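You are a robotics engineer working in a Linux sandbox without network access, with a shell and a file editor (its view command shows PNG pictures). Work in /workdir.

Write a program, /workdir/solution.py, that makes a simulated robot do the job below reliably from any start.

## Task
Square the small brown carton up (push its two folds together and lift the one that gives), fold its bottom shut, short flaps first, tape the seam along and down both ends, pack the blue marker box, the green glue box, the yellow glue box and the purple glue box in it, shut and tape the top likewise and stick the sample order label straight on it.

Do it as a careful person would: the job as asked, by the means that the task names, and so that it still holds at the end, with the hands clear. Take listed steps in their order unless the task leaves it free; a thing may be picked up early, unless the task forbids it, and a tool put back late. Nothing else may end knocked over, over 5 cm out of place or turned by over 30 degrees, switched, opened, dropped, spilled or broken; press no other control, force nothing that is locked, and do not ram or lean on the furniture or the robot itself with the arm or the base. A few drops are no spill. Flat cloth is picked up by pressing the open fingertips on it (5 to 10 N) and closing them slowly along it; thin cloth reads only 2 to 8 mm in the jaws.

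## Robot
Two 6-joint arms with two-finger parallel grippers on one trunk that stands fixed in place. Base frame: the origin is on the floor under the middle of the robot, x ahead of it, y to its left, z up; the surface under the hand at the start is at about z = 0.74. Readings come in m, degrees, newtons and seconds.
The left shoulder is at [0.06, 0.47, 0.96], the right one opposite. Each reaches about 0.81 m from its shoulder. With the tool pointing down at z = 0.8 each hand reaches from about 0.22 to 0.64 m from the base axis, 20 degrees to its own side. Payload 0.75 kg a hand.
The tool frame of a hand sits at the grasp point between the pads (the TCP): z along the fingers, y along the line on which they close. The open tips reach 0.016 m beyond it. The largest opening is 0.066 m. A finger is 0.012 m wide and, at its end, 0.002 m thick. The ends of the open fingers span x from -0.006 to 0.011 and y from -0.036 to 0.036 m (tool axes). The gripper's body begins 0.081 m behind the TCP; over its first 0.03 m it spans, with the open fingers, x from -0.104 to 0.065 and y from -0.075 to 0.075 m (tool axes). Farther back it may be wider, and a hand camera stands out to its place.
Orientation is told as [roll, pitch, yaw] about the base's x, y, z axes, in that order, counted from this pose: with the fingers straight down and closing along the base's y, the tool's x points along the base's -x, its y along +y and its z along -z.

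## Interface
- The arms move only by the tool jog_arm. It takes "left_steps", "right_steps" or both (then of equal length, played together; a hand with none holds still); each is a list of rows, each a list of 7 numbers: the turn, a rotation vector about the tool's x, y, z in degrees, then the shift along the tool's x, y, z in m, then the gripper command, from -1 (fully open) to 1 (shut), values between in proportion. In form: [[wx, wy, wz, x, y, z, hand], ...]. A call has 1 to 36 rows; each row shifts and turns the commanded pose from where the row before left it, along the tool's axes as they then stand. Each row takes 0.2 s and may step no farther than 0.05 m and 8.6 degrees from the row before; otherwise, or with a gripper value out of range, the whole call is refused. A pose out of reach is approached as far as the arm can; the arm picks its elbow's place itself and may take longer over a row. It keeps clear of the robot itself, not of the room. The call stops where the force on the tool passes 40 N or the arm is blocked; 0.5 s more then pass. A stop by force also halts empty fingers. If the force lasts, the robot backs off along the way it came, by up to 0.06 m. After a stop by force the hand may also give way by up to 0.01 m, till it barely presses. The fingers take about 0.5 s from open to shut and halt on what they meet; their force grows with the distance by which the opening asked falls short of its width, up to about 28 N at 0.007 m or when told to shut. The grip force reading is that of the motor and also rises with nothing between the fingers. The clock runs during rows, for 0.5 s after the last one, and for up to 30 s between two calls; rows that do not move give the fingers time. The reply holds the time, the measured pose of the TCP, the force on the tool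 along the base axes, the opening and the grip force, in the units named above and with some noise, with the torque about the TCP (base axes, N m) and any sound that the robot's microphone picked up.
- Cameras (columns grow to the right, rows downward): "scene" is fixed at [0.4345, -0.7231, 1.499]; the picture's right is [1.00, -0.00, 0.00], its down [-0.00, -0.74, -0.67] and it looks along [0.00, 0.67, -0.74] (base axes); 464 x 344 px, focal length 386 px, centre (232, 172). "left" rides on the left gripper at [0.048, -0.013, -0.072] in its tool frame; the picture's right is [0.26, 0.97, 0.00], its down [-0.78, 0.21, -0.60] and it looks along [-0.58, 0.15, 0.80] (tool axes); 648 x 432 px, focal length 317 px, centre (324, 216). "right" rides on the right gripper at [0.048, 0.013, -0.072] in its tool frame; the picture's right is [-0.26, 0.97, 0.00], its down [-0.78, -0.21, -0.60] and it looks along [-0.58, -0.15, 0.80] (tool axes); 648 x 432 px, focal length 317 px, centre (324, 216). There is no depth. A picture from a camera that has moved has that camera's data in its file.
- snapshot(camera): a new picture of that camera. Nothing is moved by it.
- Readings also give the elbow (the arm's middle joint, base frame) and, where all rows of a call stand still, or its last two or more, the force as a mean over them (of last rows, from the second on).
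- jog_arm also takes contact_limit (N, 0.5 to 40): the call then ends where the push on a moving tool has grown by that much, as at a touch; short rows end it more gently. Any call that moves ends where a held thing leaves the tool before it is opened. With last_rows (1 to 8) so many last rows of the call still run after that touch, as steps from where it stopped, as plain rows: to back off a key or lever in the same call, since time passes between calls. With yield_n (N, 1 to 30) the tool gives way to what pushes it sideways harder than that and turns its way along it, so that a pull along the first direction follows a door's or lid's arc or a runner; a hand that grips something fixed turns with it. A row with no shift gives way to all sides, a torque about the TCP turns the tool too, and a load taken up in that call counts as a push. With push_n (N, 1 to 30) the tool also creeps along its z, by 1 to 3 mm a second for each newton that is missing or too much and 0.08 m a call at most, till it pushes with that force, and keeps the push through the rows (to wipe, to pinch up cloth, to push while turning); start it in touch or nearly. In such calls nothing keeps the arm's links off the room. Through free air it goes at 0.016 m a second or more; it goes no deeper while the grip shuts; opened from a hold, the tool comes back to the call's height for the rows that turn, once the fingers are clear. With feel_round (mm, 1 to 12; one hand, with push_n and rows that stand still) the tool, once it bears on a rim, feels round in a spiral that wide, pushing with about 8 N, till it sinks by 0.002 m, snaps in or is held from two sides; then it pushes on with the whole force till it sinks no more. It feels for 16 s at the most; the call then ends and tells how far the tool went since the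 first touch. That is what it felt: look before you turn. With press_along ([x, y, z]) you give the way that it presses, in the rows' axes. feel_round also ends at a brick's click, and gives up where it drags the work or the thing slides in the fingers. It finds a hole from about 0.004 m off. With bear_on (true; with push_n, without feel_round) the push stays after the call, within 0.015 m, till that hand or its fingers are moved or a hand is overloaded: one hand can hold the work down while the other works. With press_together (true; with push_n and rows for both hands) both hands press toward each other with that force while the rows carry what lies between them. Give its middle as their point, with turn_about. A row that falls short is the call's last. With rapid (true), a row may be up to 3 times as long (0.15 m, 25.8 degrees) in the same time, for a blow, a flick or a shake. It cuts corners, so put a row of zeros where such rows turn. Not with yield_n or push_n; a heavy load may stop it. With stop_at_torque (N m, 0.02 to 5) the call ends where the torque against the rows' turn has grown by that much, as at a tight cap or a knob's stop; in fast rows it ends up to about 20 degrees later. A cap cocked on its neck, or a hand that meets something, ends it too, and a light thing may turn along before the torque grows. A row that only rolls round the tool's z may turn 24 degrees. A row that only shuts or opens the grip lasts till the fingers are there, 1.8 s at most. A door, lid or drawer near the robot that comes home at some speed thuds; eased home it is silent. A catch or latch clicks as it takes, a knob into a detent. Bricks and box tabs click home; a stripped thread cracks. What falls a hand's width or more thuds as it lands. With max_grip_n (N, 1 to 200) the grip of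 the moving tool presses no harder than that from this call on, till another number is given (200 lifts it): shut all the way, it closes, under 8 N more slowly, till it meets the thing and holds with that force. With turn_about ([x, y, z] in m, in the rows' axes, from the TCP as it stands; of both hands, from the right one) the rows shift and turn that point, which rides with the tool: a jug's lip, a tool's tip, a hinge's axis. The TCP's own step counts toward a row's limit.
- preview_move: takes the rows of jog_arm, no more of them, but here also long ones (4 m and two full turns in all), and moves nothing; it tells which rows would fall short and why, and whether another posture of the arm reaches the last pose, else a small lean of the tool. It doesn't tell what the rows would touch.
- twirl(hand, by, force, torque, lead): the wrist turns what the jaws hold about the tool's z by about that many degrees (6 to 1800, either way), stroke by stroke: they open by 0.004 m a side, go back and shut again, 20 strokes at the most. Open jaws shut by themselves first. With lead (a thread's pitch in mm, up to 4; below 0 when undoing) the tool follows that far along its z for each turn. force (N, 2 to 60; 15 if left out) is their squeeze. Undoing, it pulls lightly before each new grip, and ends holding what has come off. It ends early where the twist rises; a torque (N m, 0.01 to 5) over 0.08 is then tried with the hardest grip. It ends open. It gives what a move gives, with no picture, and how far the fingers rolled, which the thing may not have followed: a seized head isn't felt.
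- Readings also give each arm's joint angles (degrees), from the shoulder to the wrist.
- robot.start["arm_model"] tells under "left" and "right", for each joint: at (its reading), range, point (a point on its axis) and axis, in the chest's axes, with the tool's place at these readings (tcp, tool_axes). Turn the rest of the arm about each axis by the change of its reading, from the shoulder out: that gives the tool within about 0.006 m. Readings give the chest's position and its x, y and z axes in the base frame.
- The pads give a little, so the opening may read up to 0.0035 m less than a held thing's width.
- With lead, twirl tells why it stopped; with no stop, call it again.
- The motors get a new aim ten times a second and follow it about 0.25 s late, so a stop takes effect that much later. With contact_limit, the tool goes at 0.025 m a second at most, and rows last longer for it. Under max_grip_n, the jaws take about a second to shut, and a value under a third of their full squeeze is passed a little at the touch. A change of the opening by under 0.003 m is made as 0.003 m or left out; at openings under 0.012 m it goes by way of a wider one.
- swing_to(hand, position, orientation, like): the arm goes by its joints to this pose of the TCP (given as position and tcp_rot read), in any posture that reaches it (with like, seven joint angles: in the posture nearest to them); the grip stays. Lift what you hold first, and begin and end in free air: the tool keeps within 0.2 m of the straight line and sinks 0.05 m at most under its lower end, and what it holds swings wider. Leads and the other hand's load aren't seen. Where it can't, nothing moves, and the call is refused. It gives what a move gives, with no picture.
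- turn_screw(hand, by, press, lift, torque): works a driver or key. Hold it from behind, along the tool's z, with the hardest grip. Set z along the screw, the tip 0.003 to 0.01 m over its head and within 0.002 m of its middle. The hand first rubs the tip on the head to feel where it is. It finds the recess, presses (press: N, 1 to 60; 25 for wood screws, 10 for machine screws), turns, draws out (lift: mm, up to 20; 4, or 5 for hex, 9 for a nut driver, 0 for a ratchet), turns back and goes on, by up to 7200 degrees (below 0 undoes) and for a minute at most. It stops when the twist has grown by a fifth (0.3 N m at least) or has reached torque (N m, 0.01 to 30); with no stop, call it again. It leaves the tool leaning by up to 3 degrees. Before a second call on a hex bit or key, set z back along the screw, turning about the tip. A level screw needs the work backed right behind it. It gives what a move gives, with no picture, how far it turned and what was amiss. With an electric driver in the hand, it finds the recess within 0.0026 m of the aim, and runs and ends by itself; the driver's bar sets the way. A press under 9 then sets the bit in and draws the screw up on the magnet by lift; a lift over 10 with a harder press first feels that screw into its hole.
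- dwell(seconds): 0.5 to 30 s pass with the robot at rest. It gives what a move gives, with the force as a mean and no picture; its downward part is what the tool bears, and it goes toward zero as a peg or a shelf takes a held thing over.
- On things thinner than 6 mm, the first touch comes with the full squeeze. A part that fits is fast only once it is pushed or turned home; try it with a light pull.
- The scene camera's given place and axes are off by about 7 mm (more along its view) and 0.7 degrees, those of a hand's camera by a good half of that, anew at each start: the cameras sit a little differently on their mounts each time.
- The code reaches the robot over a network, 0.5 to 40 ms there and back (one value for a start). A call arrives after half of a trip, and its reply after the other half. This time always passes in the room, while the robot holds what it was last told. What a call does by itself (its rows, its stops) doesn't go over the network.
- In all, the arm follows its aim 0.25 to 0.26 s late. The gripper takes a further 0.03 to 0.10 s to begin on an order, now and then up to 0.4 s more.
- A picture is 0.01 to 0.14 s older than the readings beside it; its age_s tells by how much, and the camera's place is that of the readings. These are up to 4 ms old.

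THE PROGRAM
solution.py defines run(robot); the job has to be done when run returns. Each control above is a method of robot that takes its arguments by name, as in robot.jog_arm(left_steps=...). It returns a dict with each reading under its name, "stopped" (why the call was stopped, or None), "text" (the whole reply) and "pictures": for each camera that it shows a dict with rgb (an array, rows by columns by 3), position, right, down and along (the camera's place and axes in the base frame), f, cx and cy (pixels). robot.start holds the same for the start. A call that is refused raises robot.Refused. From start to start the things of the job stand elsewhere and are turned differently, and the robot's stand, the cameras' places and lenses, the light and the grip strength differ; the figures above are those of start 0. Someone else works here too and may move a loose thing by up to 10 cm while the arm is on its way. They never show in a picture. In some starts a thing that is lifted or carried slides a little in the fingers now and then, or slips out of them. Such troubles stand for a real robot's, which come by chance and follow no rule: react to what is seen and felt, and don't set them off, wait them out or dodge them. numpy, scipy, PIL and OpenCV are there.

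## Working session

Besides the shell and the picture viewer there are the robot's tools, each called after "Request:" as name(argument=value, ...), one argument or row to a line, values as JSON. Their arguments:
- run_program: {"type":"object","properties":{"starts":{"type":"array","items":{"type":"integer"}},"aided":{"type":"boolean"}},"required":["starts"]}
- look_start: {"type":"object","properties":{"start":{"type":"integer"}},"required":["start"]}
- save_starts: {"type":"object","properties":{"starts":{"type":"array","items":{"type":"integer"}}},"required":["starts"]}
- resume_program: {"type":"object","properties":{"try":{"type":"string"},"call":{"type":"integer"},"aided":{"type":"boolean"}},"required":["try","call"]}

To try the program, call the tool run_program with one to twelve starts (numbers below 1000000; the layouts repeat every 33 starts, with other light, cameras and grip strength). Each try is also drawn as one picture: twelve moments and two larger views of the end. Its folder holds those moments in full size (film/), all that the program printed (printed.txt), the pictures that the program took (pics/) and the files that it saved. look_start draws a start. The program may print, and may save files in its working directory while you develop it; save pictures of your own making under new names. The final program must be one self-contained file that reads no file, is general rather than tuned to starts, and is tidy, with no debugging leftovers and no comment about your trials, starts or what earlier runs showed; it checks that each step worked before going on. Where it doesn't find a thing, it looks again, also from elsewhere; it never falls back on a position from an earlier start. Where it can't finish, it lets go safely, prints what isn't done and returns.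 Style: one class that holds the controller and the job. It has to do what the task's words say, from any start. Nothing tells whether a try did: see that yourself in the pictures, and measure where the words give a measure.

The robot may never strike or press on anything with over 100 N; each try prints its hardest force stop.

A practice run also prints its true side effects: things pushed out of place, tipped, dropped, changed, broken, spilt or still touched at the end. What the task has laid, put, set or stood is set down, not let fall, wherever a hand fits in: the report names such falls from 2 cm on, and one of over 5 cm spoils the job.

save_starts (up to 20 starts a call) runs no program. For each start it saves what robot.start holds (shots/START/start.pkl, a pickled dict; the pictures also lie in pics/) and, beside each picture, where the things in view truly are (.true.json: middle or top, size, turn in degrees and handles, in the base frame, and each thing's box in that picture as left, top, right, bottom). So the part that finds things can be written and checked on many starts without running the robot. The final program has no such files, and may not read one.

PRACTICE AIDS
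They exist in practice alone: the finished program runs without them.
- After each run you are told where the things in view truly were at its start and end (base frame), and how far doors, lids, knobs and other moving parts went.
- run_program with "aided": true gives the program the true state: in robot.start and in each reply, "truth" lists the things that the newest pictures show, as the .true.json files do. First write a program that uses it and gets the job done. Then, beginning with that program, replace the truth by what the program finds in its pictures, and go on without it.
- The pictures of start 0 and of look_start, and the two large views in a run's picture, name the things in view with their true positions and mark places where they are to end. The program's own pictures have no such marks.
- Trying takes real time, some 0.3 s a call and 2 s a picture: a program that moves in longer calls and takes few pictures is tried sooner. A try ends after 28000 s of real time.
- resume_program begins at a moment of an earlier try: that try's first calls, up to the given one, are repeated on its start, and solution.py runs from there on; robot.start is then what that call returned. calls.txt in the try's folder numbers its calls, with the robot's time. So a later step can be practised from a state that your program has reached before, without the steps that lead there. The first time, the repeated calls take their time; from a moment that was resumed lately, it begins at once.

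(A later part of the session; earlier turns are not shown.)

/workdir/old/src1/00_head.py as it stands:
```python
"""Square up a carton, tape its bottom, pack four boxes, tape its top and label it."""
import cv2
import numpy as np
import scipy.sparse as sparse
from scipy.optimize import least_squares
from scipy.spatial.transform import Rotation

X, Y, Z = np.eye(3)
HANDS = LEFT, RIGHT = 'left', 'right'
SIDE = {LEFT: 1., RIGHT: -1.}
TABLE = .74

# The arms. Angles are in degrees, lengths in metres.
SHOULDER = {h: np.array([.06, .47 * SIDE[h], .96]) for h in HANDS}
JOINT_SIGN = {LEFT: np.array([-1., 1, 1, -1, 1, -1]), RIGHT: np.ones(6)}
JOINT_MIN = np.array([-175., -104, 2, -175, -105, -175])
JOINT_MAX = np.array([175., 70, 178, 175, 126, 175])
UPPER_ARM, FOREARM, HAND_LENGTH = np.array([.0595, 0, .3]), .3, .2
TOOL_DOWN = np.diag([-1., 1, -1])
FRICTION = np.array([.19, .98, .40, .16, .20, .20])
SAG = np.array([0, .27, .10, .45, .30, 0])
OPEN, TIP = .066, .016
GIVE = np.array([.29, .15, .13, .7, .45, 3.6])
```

```bash
cd /workdir && wc -l src/* && cat src/10_motion.py
```

```text
   78 src/00_head.py
  167 src/05_math.py
  114 src/06_solid.py
   68 src/07_calibration.py
  168 src/08_vision.py
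  212 src/10_motion.py
  145 src/20_plan.py
  163 src/30_see.py
  203 src/40_boxes.py
  289 src/50_carton.py
  120 src/60_tape.py
   96 src/70_label.py
   77 src/80_job.py
    4 src/99_run.py
 1904 total


class Packer:
    """The controller and the job."""

    def __init__(self, robot):
        self.robot = robot
        self.reply = robot.start
        self.heard = ''
        self.tries = 0
        self.random = np.random.default_rng(0)

        # The arms: their models, what they were told, and what they hold and push.
        self.nominal = {h: arm_model(h) for h in HANDS}
        self.arm = dict(self.nominal)
        self.aim = {h: self.read(h) for h in HANDS}
        self.adrift = {h: True for h in HANDS}
        self.goal = {h: self.joints(h) for h in HANDS}
        self.lead = {h: np.zeros(6) for h in HANDS}
        self.trim = {h: np.zeros(6) for h in HANDS}
        self.gap = {h: OPEN for h in HANDS}
        self.push = {h: np.zeros(3) for h in HANDS}
        self.held = {h: None for h in HANDS}

        # Planning: whether motions are only thought through and need room to spare, the wrists' postures and what may be touched.
        self.rehearsal, self.wary = False, 0
        self.flip = {}
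        self.touching = ()

        # The room: the figures of the things, and the cuboids that fill them and the furniture.
        self.white, self.mount, self.lens = {}, {}, pose()
        self.stance = 'flat'
        self.place = {}
        self.world = {'table': [block([-1, -2, 0], [2, 2, TABLE])], 'stand': [block([-1, -.65, 0], [.182, .65, .838])],
                      'leaflet': leaflet_solids(np.zeros((0, 3)))}
        self.table = None
        self.zones = []
        self.home = {}
        self.doubtful, self.alarms, self.failures = set(), set(), Counter()

    # ---- Readings and motion

    def call(self, name, **arguments):
        """Call the robot. If it refuses or stops, go on from where the arms have got to."""
        if self.rehearsal:
            return None
        try:
            reply = getattr(self.robot, name)(**arguments)
        except self.robot.Refused as refusal:
            reply = {'text': '', 'stopped': str(refusal)}
        self.heard += ''.join(line for line in reply['text'].splitlines() if line.startswith('heard'))
        if 'left_position' in reply:
            self.reply = reply
        if reply['stopped'] or 'would meet' in reply['text']:
            self.adopt(*HANDS)
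            raise Trouble(reply['stopped'] or 'the robot is in its own way')
        return reply

    def expect(self, good, trouble):
        if not (good or self.rehearsal):
            raise Trouble(trouble)

    def require(self, test, trouble):
        """A condition that is only tested in a rehearsal."""
        if self.rehearsal and not test():
            raise Trouble(trouble)

    def listen(self, sound, trouble):
        """Expect a sound since the last time."""
        heard, self.heard = self.heard, ''
        self.expect(sound in heard, trouble)

    def read(self, hand):
        R = Rotation.from_euler('xyz', self.reply[hand + '_tcp_rot'], degrees=True).as_matrix() @ TOOL_DOWN
        return pose(self.reply[hand + '_position'], R)

    def joints(self, hand):
        return np.delete(self.reply[hand + '_joint angles'], 2)

    def target(self, hand):
        return forward(self.arm[hand], self.goal[hand])

    def tool(self, hand):
        """Where the tool truly is."""
        if self.rehearsal:
            return self.target(hand)
        q = self.joints(hand)
        return forward(self.arm[hand], q) @ inverse(forward(self.nominal[hand], q)) @ self.read(hand)

    def opening(self, hand):
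        return self.reply[hand + '_finger_gap']

    def command(self, hand):
        """The pose to ask for so that the arm gets to its goal despite friction, sag and load, and pushes as it should."""
        T, axes, origins = chain(self.arm[hand], self.goal[hand])
        held = self.held[hand] or EMPTY
        own, load, pushing = (np.sum(axes * np.cross(point - origins, force), axis=1) for point, force in (
            (origins[3] + .08 * T[:3, 2], 9.81 * Z), (carry(T, held.points.mean(0)), 9.81 * held.mass * Z),
            (carry(T, held.tip), self.push[hand])))
        q = self.goal[hand] + FRICTION * self.lead[hand] + self.trim[hand]
        return forward(self.nominal[hand], np.clip(q + SAG * own + GIVE * (load + pushing), JOINT_MIN + .1, JOINT_MAX - .1))

    def play(self, paths, hold=1, gaps=None, pushes=None, **options):
        """Follow lists of joint angles, one for each row, while the openings and the pushes go over to new ones."""
        if self.rehearsal:
            return self.imagine(paths, gaps or {})
        count = max(len(p) for p in paths.values()) + hold
        gaps = {h: (self.gap[h], (gaps or {}).get(h, self.gap[h])) for h in paths}
        pushes = {h: (self.push[h], (pushes or {}).get(h, self.push[h])) for h in paths}
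        for first in range(0, count, 36):
            steps = {}
            for hand, path in paths.items():
                rows = steps[hand + '_steps'] = []
                for k in range(first, min(first + 36, count)):
                    q = path[min(k, len(path) - 1)]
                    step, self.goal[hand] = q - self.goal[hand], q
                    share = min(1, (k + 1) / len(path))
                    self.gap[hand], self.push[hand] = (a + share * (b - a) for a, b in (gaps[hand], pushes[hand]))
                    self.lead[hand] = np.clip(self.lead[hand] + step / .06, -1, 1)
                    self.trim[hand] = self.trim[hand] * np.exp(-np.abs(step).max() / 15)
                    aim = self.command(hand)
                    far, turn = apart(self.aim[hand], aim)
                    aim = blend(self.aim[hand], aim, 1 / max(1, far / .0495, turn / 8.5))
                    row, self.aim[hand] = inverse(self.aim[hand]) @ aim, aim
                    shut = float(np.clip(1 - 2 * self.gap[hand] / OPEN, -1, 1))
                    rows.append([*rotvec(row[:3, :3]).tolist(), *row[:3, 3].tolist(), shut])
            self.call('jog_arm', **steps, **options)
        return None

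    def adopt(self, *hands):
        for hand in hands:
            self.goal[hand], self.lead[hand], self.trim[hand] = self.joints(hand), np.zeros(6), np.zeros(6)
            self.push[hand], self.adrift[hand] = np.zeros(3), True
            self.aim[hand] = self.command(hand)

    def move(self, *marks, speed=.12, turn=30., **options):
        """Take the tools along straight lines through marks, each of which has a pose for one hand or both."""
        poses = {h: [self.target(h)] for h in HANDS if any(h in mark for mark in marks)}
        for mark in marks:
            legs = {h: (way[-1], mark.get(h, way[-1])) for h, way in poses.items()}
            seconds = max(max(far / speed, angle / turn) for far, angle in (apart(*leg) for leg in legs.values()))
            rows = int(seconds / .2 - 1e-6) + 1
            for hand, way in poses.items():
                way += [blend(*legs[hand], (k + 1) / rows) for k in range(rows)]
        paths = {}
        for hand, way in poses.items():
            path = min(postures(self.arm[hand], np.array(way)), key=lambda q: np.abs(q[0] - self.goal[hand]).sum())
            if leeway(path[1:]).min() < 0 or np.abs(np.diff(path, axis=0)).max() > 30:
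                raise Trouble(f'the {hand} arm cannot follow its way')
            paths[hand] = path[1:]
        self.play(paths, **options)

    def probe(self, mark):
        """A slow move that should touch nothing, and stops if it does."""
        self.move(mark, speed=.025, contact_limit=min(16 + 4 * self.tries, 40))

    def shift(self, steps, **options):
        self.move({h: shifted(self.target(h), step) for h, step in steps.items()}, **options)

    def sweep(self, ends):
        """Take the arms to these postures by their joints. Through the straight wrist, only the joint that bends it may move."""
        paths = {h: [self.goal[h]] for h in ends}
        for hand, end in ends.items():
            path, start, stops = paths[hand], self.goal[hand], [end]
            if start[4] * end[4] < 0:
                straight, bend = start + (end - start) * start[4] / (start - end)[4], HOP * np.sign(start[4]) * np.eye(6)[4]
                stops = [straight + bend] * 3 + [straight - bend] * 2 + stops
            for stop in stops:
                marks = forward(self.arm[hand], np.linspace(path[-1], stop, 9))
                far, angle = np.max([apart(a, b) for a, b in zip(marks, marks[1:])], axis=0) * 8
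                rows = int(max(far / .04, angle / 7.5, np.abs(stop - path[-1]).max() / 9) * (1.5 if self.held[hand] else 1)) + 1
                path += list(np.linspace(path[-1], stop, rows + 1)[1:])
        self.play({h: path[1:] for h, path in paths.items()})

    def settle(self, *hands, tolerance=.0015):
        """In free air, take out what is left between the goal and the arm."""
        for _ in range(3):
            off = [h for h in hands if apart(self.tool(h), self.target(h))[0] > tolerance]
            if not off:
                return
            for hand in off:
                q = nearest_posture(self.arm[hand], self.tool(hand), self.goal[hand])
                error = self.goal[hand] - (self.joints(hand) if q is None or abs(q[4]) < 15 else q)
                wrong = np.abs(error) > tolerance * np.array([45, 45, 60, 100, 100, 200])
                behind = np.sign(error) == np.sign(self.lead[hand])
                self.trim[hand] = self.trim[hand] + wrong * error * np.where(behind, 1, .5)
                self.lead[hand] = np.where(wrong, np.sign(error), self.lead[hand])
            self.play({h: [self.goal[h]] for h in off})

    def anchor(self, hand):
        """In free air, swing to the goal, which makes the robot's commanded pose known again."""
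        aim = self.command(hand)
        angles = Rotation.from_matrix(aim[:3, :3] @ TOOL_DOWN).as_euler('xyz', degrees=True)
        like = np.insert(self.goal[hand], 2, 0)
        self.call('swing_to', hand=hand, position=aim[:3, 3].tolist(), orientation=angles.tolist(), like=like.tolist())
        self.aim[hand], self.adrift[hand] = aim, False

    def grip(self, gaps, force=200):
        self.play({h: [self.goal[h]] for h in gaps}, hold=5, gaps=gaps, **{'max_grip_n': force} if force else {})

    def press(self, pushes):
        self.play({h: [self.goal[h]] * 4 for h in pushes}, pushes=pushes)

    def follow(self, hand, way):
        """Where a pushing hand has sunk in, go after it so that the push keeps up. Returns by how much."""
        total = 0
        for _ in range(2):
            more = min((self.tool(hand) - self.target(hand))[:3, 3] @ way - .004, .016 - total)
            if more > .002:
                self.shift({hand: more * way}, speed=.02)
                total += more
        return total
```

```bash
cd /workdir && cat mk.py && cat src/00_head.py src/05_math.py
```

```text
"""mk.py final | lib | dev [from=RUN:STEP] [last=K] [v=K,K] [ex=FILE] [film=0] [keep=1]"""
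import sys,pickle,base64,glob
src=''.join(open(f).read() for f in sorted(glob.glob('/workdir/src/[0-8]*.py')))
if sys.argv[1]=='final':
    open('/workdir/solution.py','w').write(src+open('/workdir/src/99_run.py').read());sys.exit()
open('/workdir/lib.py','w').write(src)
if sys.argv[1]=='lib': sys.exit()
o=dict(a.split('=') for a in sys.argv[2:]);st=None;first=0
if 'from' in o:
    r,k=o['from'].split(':');first=int(k);d=glob.glob(f'/workdir/runs/{r}*' if '_' not in r else f'/workdir/runs/{r}')[0]
    e=pickle.load(open(d+'/log.pkl','rb'))['states'][first];st=base64.b64encode(pickle.dumps(e));print('resume',d,'call',e[0])
open('/workdir/solution.py','w').write(src+open('/workdir/dev.py').read()+f"STATE={st!r}\nFIRST,LAST,VERBOSE,FILM,KEEP={first},{o.get('last',99)},[{o.get('v','')}],{o.get('film',1)},{o.get('keep',0)}\nTRIES={o.get('tries',3)};LENIENT={o.get('lenient',0)}\n"+(open(o['ex']).read() if 'ex' in o else ''))
"""Square up a carton, tape its bottom, pack four boxes, tape its top and label it."""
from collections import Counter
from contextlib import suppress
from functools import partial
from itertools import combinations, product
from types import SimpleNamespace

import cv2
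import numpy as np
from scipy.optimize import least_squares
from scipy.sparse import csgraph
from scipy.spatial.transform import Rotation

X, Y, Z = np.eye(3)
HANDS = LEFT, RIGHT = 'left', 'right'
SIDE, OTHER = {LEFT: 1., RIGHT: -1.}, {LEFT: RIGHT, RIGHT: LEFT}
TABLE = .74
TRIES = 8

# The arms. Angles are in degrees, lengths in metres.
SHOULDER = {h: np.array([.06, .47 * SIDE[h], .96]) for h in HANDS}
JOINT_SIGN = {LEFT: np.array([-1., 1, 1, -1, 1, -1]), RIGHT: np.ones(6)}
JOINT_MIN = np.array([-175., -104, 2, -175, -105, -175])
JOINT_MAX = np.array([175., 70, 178, 175, 126, 175])
UPPER_ARM, FOREARM, HAND_LENGTH = np.array([.0595, 0, .3]), .3, .2
TOOL_DOWN = np.diag([-1., 1, -1])
FRICTION = np.array([.19, .98, .40, .16, .20, .20])
SAG = np.array([0, .27, .10, .45, .30, 0])
ARM_MASSES, SHOULDER_TORQUE = np.array([1.26, 1.18, .485]), 14.
OPEN, TIP = .066, .016
GIVE = np.array([.29, .15, .13, .7, .45, 3.6])

# Spheres that fill a hand, in the tool's axes: x, y, z, radius, and the jaw that they ride on.
HAND_SPHERES = np.array([(0, jaw * y, z, r, jaw) for jaw in (-1, 1) for y, z, r in (
    (.001, .011, .005), (.004, -.003, .009), (.008, -.022, .015), (.013, -.052, .024))]
    + [(0, y, -.093, .023, 0) for y in (-.058, -.02, .02, .058)]
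    + [(.042, y, -.094, .024, 0) for y in (-.012, .012)]
    + [(x, 0, -.125, .033, 0) for x in (-.045, -.083)] + [(0, 0, z, .037, 0) for z in (-.13, -.17, -.21)])
MOUNTS = np.array([SHOULDER[h] - .11 * Z for h in HANDS]), np.full(2, .12)
CUBE = np.array(list(product((-.5, .5), repeat=3)))

# Postures that show the table from many sides, and the spread of each arm's errors.
SURVEY = np.array([[-8., 3, 81, 29, 105, 50], [-35, -27, 154, 85, 57, 115], [-42, -41, 138, 83, 70, 122],
                   [-14, 25, 68, 87, 106, 68], [31, 14, 68, 33, 109, 40], [29, 36, 66, 5, 71, -92],
                   [65, 12, 87, -58, 88, -87], [65, -38, 139, -91, 22, -133], [70, -8, 130, -121, 30, -111],
                   [68, -18, 132, -41, 45, -3], [13, -13, 100, 14, 88, 13]])
SPREAD = np.array([1.5, .7, .7, 4, 2, 3, .003, .003, .003, .4, .4, .01, .004, .004, .004, .4, .4, .4])
REST = np.array([13., -13, 90, 0, 88, 13])

# The things. The carton's length, width and height are those between its creases.
LENGTH, WIDTH, HEIGHT, BOARD = .24, .17, .101, .0035
LONG_FLAP, SHORT_FLAP = .087, .082
BOXES = {'yellow': (.11, .053, .028), 'purple': (.11, .053, .028), 'green': (.102, .042, .042), 'blue': (.14, .04, .04)}
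LABEL, DROOP, FEEDER, FEEDER_TOP = (.114, .076, .0005), 13, (.12, .118, .075), .816
ROLLER, SLANTS = np.array([.1415, -.0505, 0]), (50, 42, 34, 28, 22, 14, 6)
EMPTY = SimpleNamespace(points=np.zeros((1, 3)), width=0, mass=0, tip=TIP * Z)

# Where the carton is best shut and best packed.
SEALING, FILLING = np.array([.37, -.05, -20]), np.array([.38, .025, -25])

# For each box: its place and yaw in the carton, its roll, the tool's tilt, and by how much the fingers open to let it go.
PACKING = {'yellow': ((0, .04, 0), 0, 18, 0, .006), 'purple': ((.045, -.03, 0), -90, 0, 22, .006),
           'green': ((-.011, -.028, 0), -90, 0, 22, .005), 'blue': ((-.01, -.006, .041), -90, 0, 22, .02)}

# After each box: between which marks along the carton the middles of boxes must lie, for the next box and the short flaps.
MARKS = {'yellow': [('yellow', -.008, .008)], 'purple': [('purple', .038, .058)],
         'green': [('purple', 0, .034), ('green', -.023, 0)], 'blue': [('blue', -.016, -.003)]}

# The stages of the carton, with the angles of its walls, long flaps and short flaps, and how far they may be off in each stance.
STAGES = [('flat', 2, 0, 0), ('lying', 25, 0, 0), ('lying', 50, 0, 0), ('lying', 85, 0, 0),
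          *((stance, 90, *flaps) for stance in ('upended', 'upright') for flaps in ((0, 0), (0, 100), (52, 100), (90, 100)))]
LOOSENESS = {'flat': [.01] * 5, 'lying': [10, 3, 3, 3, 3], 'upended': [3, 15, 15, 15, 15], 'upright': [.5, 15, 15, 15, 15]}

# Colours: least and most hue, and least saturation.
COLOURS = {'brown': (15, 47, .2), 'orange': (12, 42, .42), 'yellow': (43, 70, .22), 'green': (120, 180, .17),
           'purple': (250, 330, .14), 'blue': (200, 240, .35), 'table': (180, 225, .13)}
CELL = .005
GRID = np.stack(np.meshgrid(np.arange(.1, 1.05, CELL), np.arange(-.75, .75, CELL), indexing='ij'), -1)


class Trouble(Exception):
    """A step did not work."""


# ---- Geometry


def sin(a):
    return np.sin(np.radians(a))


def cos(a):
    return np.cos(np.radians(a))


def atan(y, x):
    return np.degrees(np.arctan2(y, x))


def wrap(a, period=360.):
    return (a + period / 2) % period - period / 2


def norm(v):
    return np.sqrt(np.sum(np.square(v), axis=-1))


def unit(v):
    return np.asarray(v, float) / (norm(v)[..., None] + 1e-12)


def spin(axis, a):
    R, i, j = np.zeros(np.shape(a) + (3, 3)), (axis + 1) % 3, (axis + 2) % 3
    R[..., axis, axis], R[..., i, i], R[..., j, i] = 1, cos(a), sin(a)
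    R[..., j, j], R[..., i, j] = R[..., i, i], -R[..., j, i]
    return R


rx, ry, rz = (partial(spin, axis) for axis in range(3))


def rot(vector):
    return cv2.Rodrigues(np.radians(vector))[0]


def rotvec(R):
    return np.degrees(cv2.Rodrigues(R)[0].ravel())


def frame(z, x):
    """The axes whose z is given and whose x is as near as can be to the given one."""
    z = unit(z)
    x = unit(np.asarray(x, float) - z * np.dot(x, z))
    return np.column_stack([x, np.cross(z, x), z])


def pose(p=(0, 0, 0), R=np.eye(3)):
    T = np.zeros(R.shape[:-2] + (4, 4))
    T[..., :3, :3], T[..., :3, 3], T[..., 3, 3] = R, p, 1
    return T


def screw(figures):
    """A pose from a shift and a rotation vector."""
    return pose(figures[:3], rot(figures[3:]))


def flat_pose(x, y, yaw, z=TABLE):
    return pose([x, y, z], rz(yaw))


def heading(T):
    return atan(T[1, 0], T[0, 0])


def inverse(T):
    return pose(-T[:3, :3].T @ T[:3, 3], T[:3, :3].T)


def carry(T, points):
    points = np.asarray(points, float)
    return points @ T[..., :3, :3].swapaxes(-1, -2) + (T[..., None, :3, 3] if points.ndim > 1 else T[..., :3, 3])


def shifted(T, step):
    return pose(T[:3, 3] + step, T[:3, :3])


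def turned(T, vector, about):
    R = rot(vector)
    return pose(about - R @ about, R) @ T


def blend(A, B, t):
    return pose(A[:3, 3] + t * (B[:3, 3] - A[:3, 3]), A[:3, :3] @ rot(t * rotvec(A[:3, :3].T @ B[:3, :3])))


def apart(A, B):
    return norm(A[:3, 3] - B[:3, 3]), norm(rotvec(A[:3, :3].T @ B[:3, :3]))


def pointing(way, tilt):
    """The tool's axes when it points down, tilted toward a level direction, with the camera underneath."""
    return frame(way * sin(tilt) - Z * cos(tilt), -way * cos(tilt) - Z * sin(tilt))


def tips(p, R):
    """The tool's pose with the ends of its fingers at a point."""
    return pose(p - R[:, 2] * TIP, R)


def corner(p, R):
    """The tool's pose with the front corners of its fingers at a point."""
    return tips(p + R[:, 0] * .006, R)


# ---- The arms


def arm_model(hand, errors=np.zeros(18)):
    """An arm with errors in the zeros of its joints, in the mount of its shoulder and in that of its camera."""
    return SimpleNamespace(sign=JOINT_SIGN[hand], zero=errors[:6], lens=screw(errors[12:]),
                           base=shifted(screw(errors[6:12]), SHOULDER[hand]))


def chain(arm, q):
    """The tool's pose, the joints' axes and a point on each of them, for one posture or many."""
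    q = np.moveaxis((q + arm.zero) * arm.sign, -1, 0)
    waist = arm.base[:3, :3] @ rz(q[0])
    upper, fore = waist @ ry(q[1]), waist @ ry(q[1] + q[2])
    rolled = fore @ rz(q[3])
    tool = rolled @ ry(q[4]) @ rz(q[5])
    elbow = arm.base[:3, 3] + upper @ UPPER_ARM
    shoulder, wrist = np.broadcast_to(arm.base[:3, 3], elbow.shape), elbow + fore[..., 2] * FOREARM
    axes = np.stack([waist[..., 2], waist[..., 1], waist[..., 1], fore[..., 2], rolled[..., 1], tool[..., 2]], -2)
    return (pose(wrist + tool[..., 2] * HAND_LENGTH, tool), axes * arm.sign[:, None],
            np.stack([shoulder] * 2 + [elbow] + [wrist] * 3, -2))


def forward(arm, q):
    return chain(arm, q)[0]


def postures(arm, T):
    """Both postures, with the elbow up, for one pose of the tool or many. Those out of reach hold NaN."""
    T = inverse(arm.base) @ T
    x, y, z = np.moveaxis(T[..., :3, 3] - T[..., :3, 2] * HAND_LENGTH, -1, 0)
    upper, offset = norm(UPPER_ARM), atan(UPPER_ARM[0], UPPER_ARM[2])
    c = (x * x + y * y + z * z - upper ** 2 - FOREARM ** 2) / (2 * upper * FOREARM)
    bend = np.degrees(np.arccos(np.where(np.abs(c) < 1, c, np.nan)))
    q1, q3 = atan(y, x), bend + offset
    q2 = atan(np.hypot(x, y), z) - atan(FOREARM * sin(bend), upper + FOREARM * c) - offset
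    M = (rz(q1) @ ry(q2 + q3)).swapaxes(-1, -2) @ T[..., :3, :3]
    q = np.stack([q1, q2, q3, atan(M[..., 1, 2], M[..., 0, 2]), atan(norm(M[..., :2, 2]), M[..., 2, 2]),
                  atan(M[..., 2, 1], -M[..., 2, 0])], -1)
    return wrap(np.array([q, q * [1, 1, 1, 1, -1, 1] + [0, 0, 0, 180, 0, 180]]) * arm.sign - arm.zero)


def leeway(q):
    """How many degrees a posture keeps from the joints' ends and from the stretched arm."""
    return np.nan_to_num(np.minimum(np.minimum(q - JOINT_MIN, JOINT_MAX - q).min(-1), (q[..., 2] - 11) / 4), nan=-1)


def nearest_posture(arm, T, q):
    return min((p for p in postures(arm, T) if leeway(p) > 0), key=lambda p: np.abs(p - q).sum(), default=None)
```

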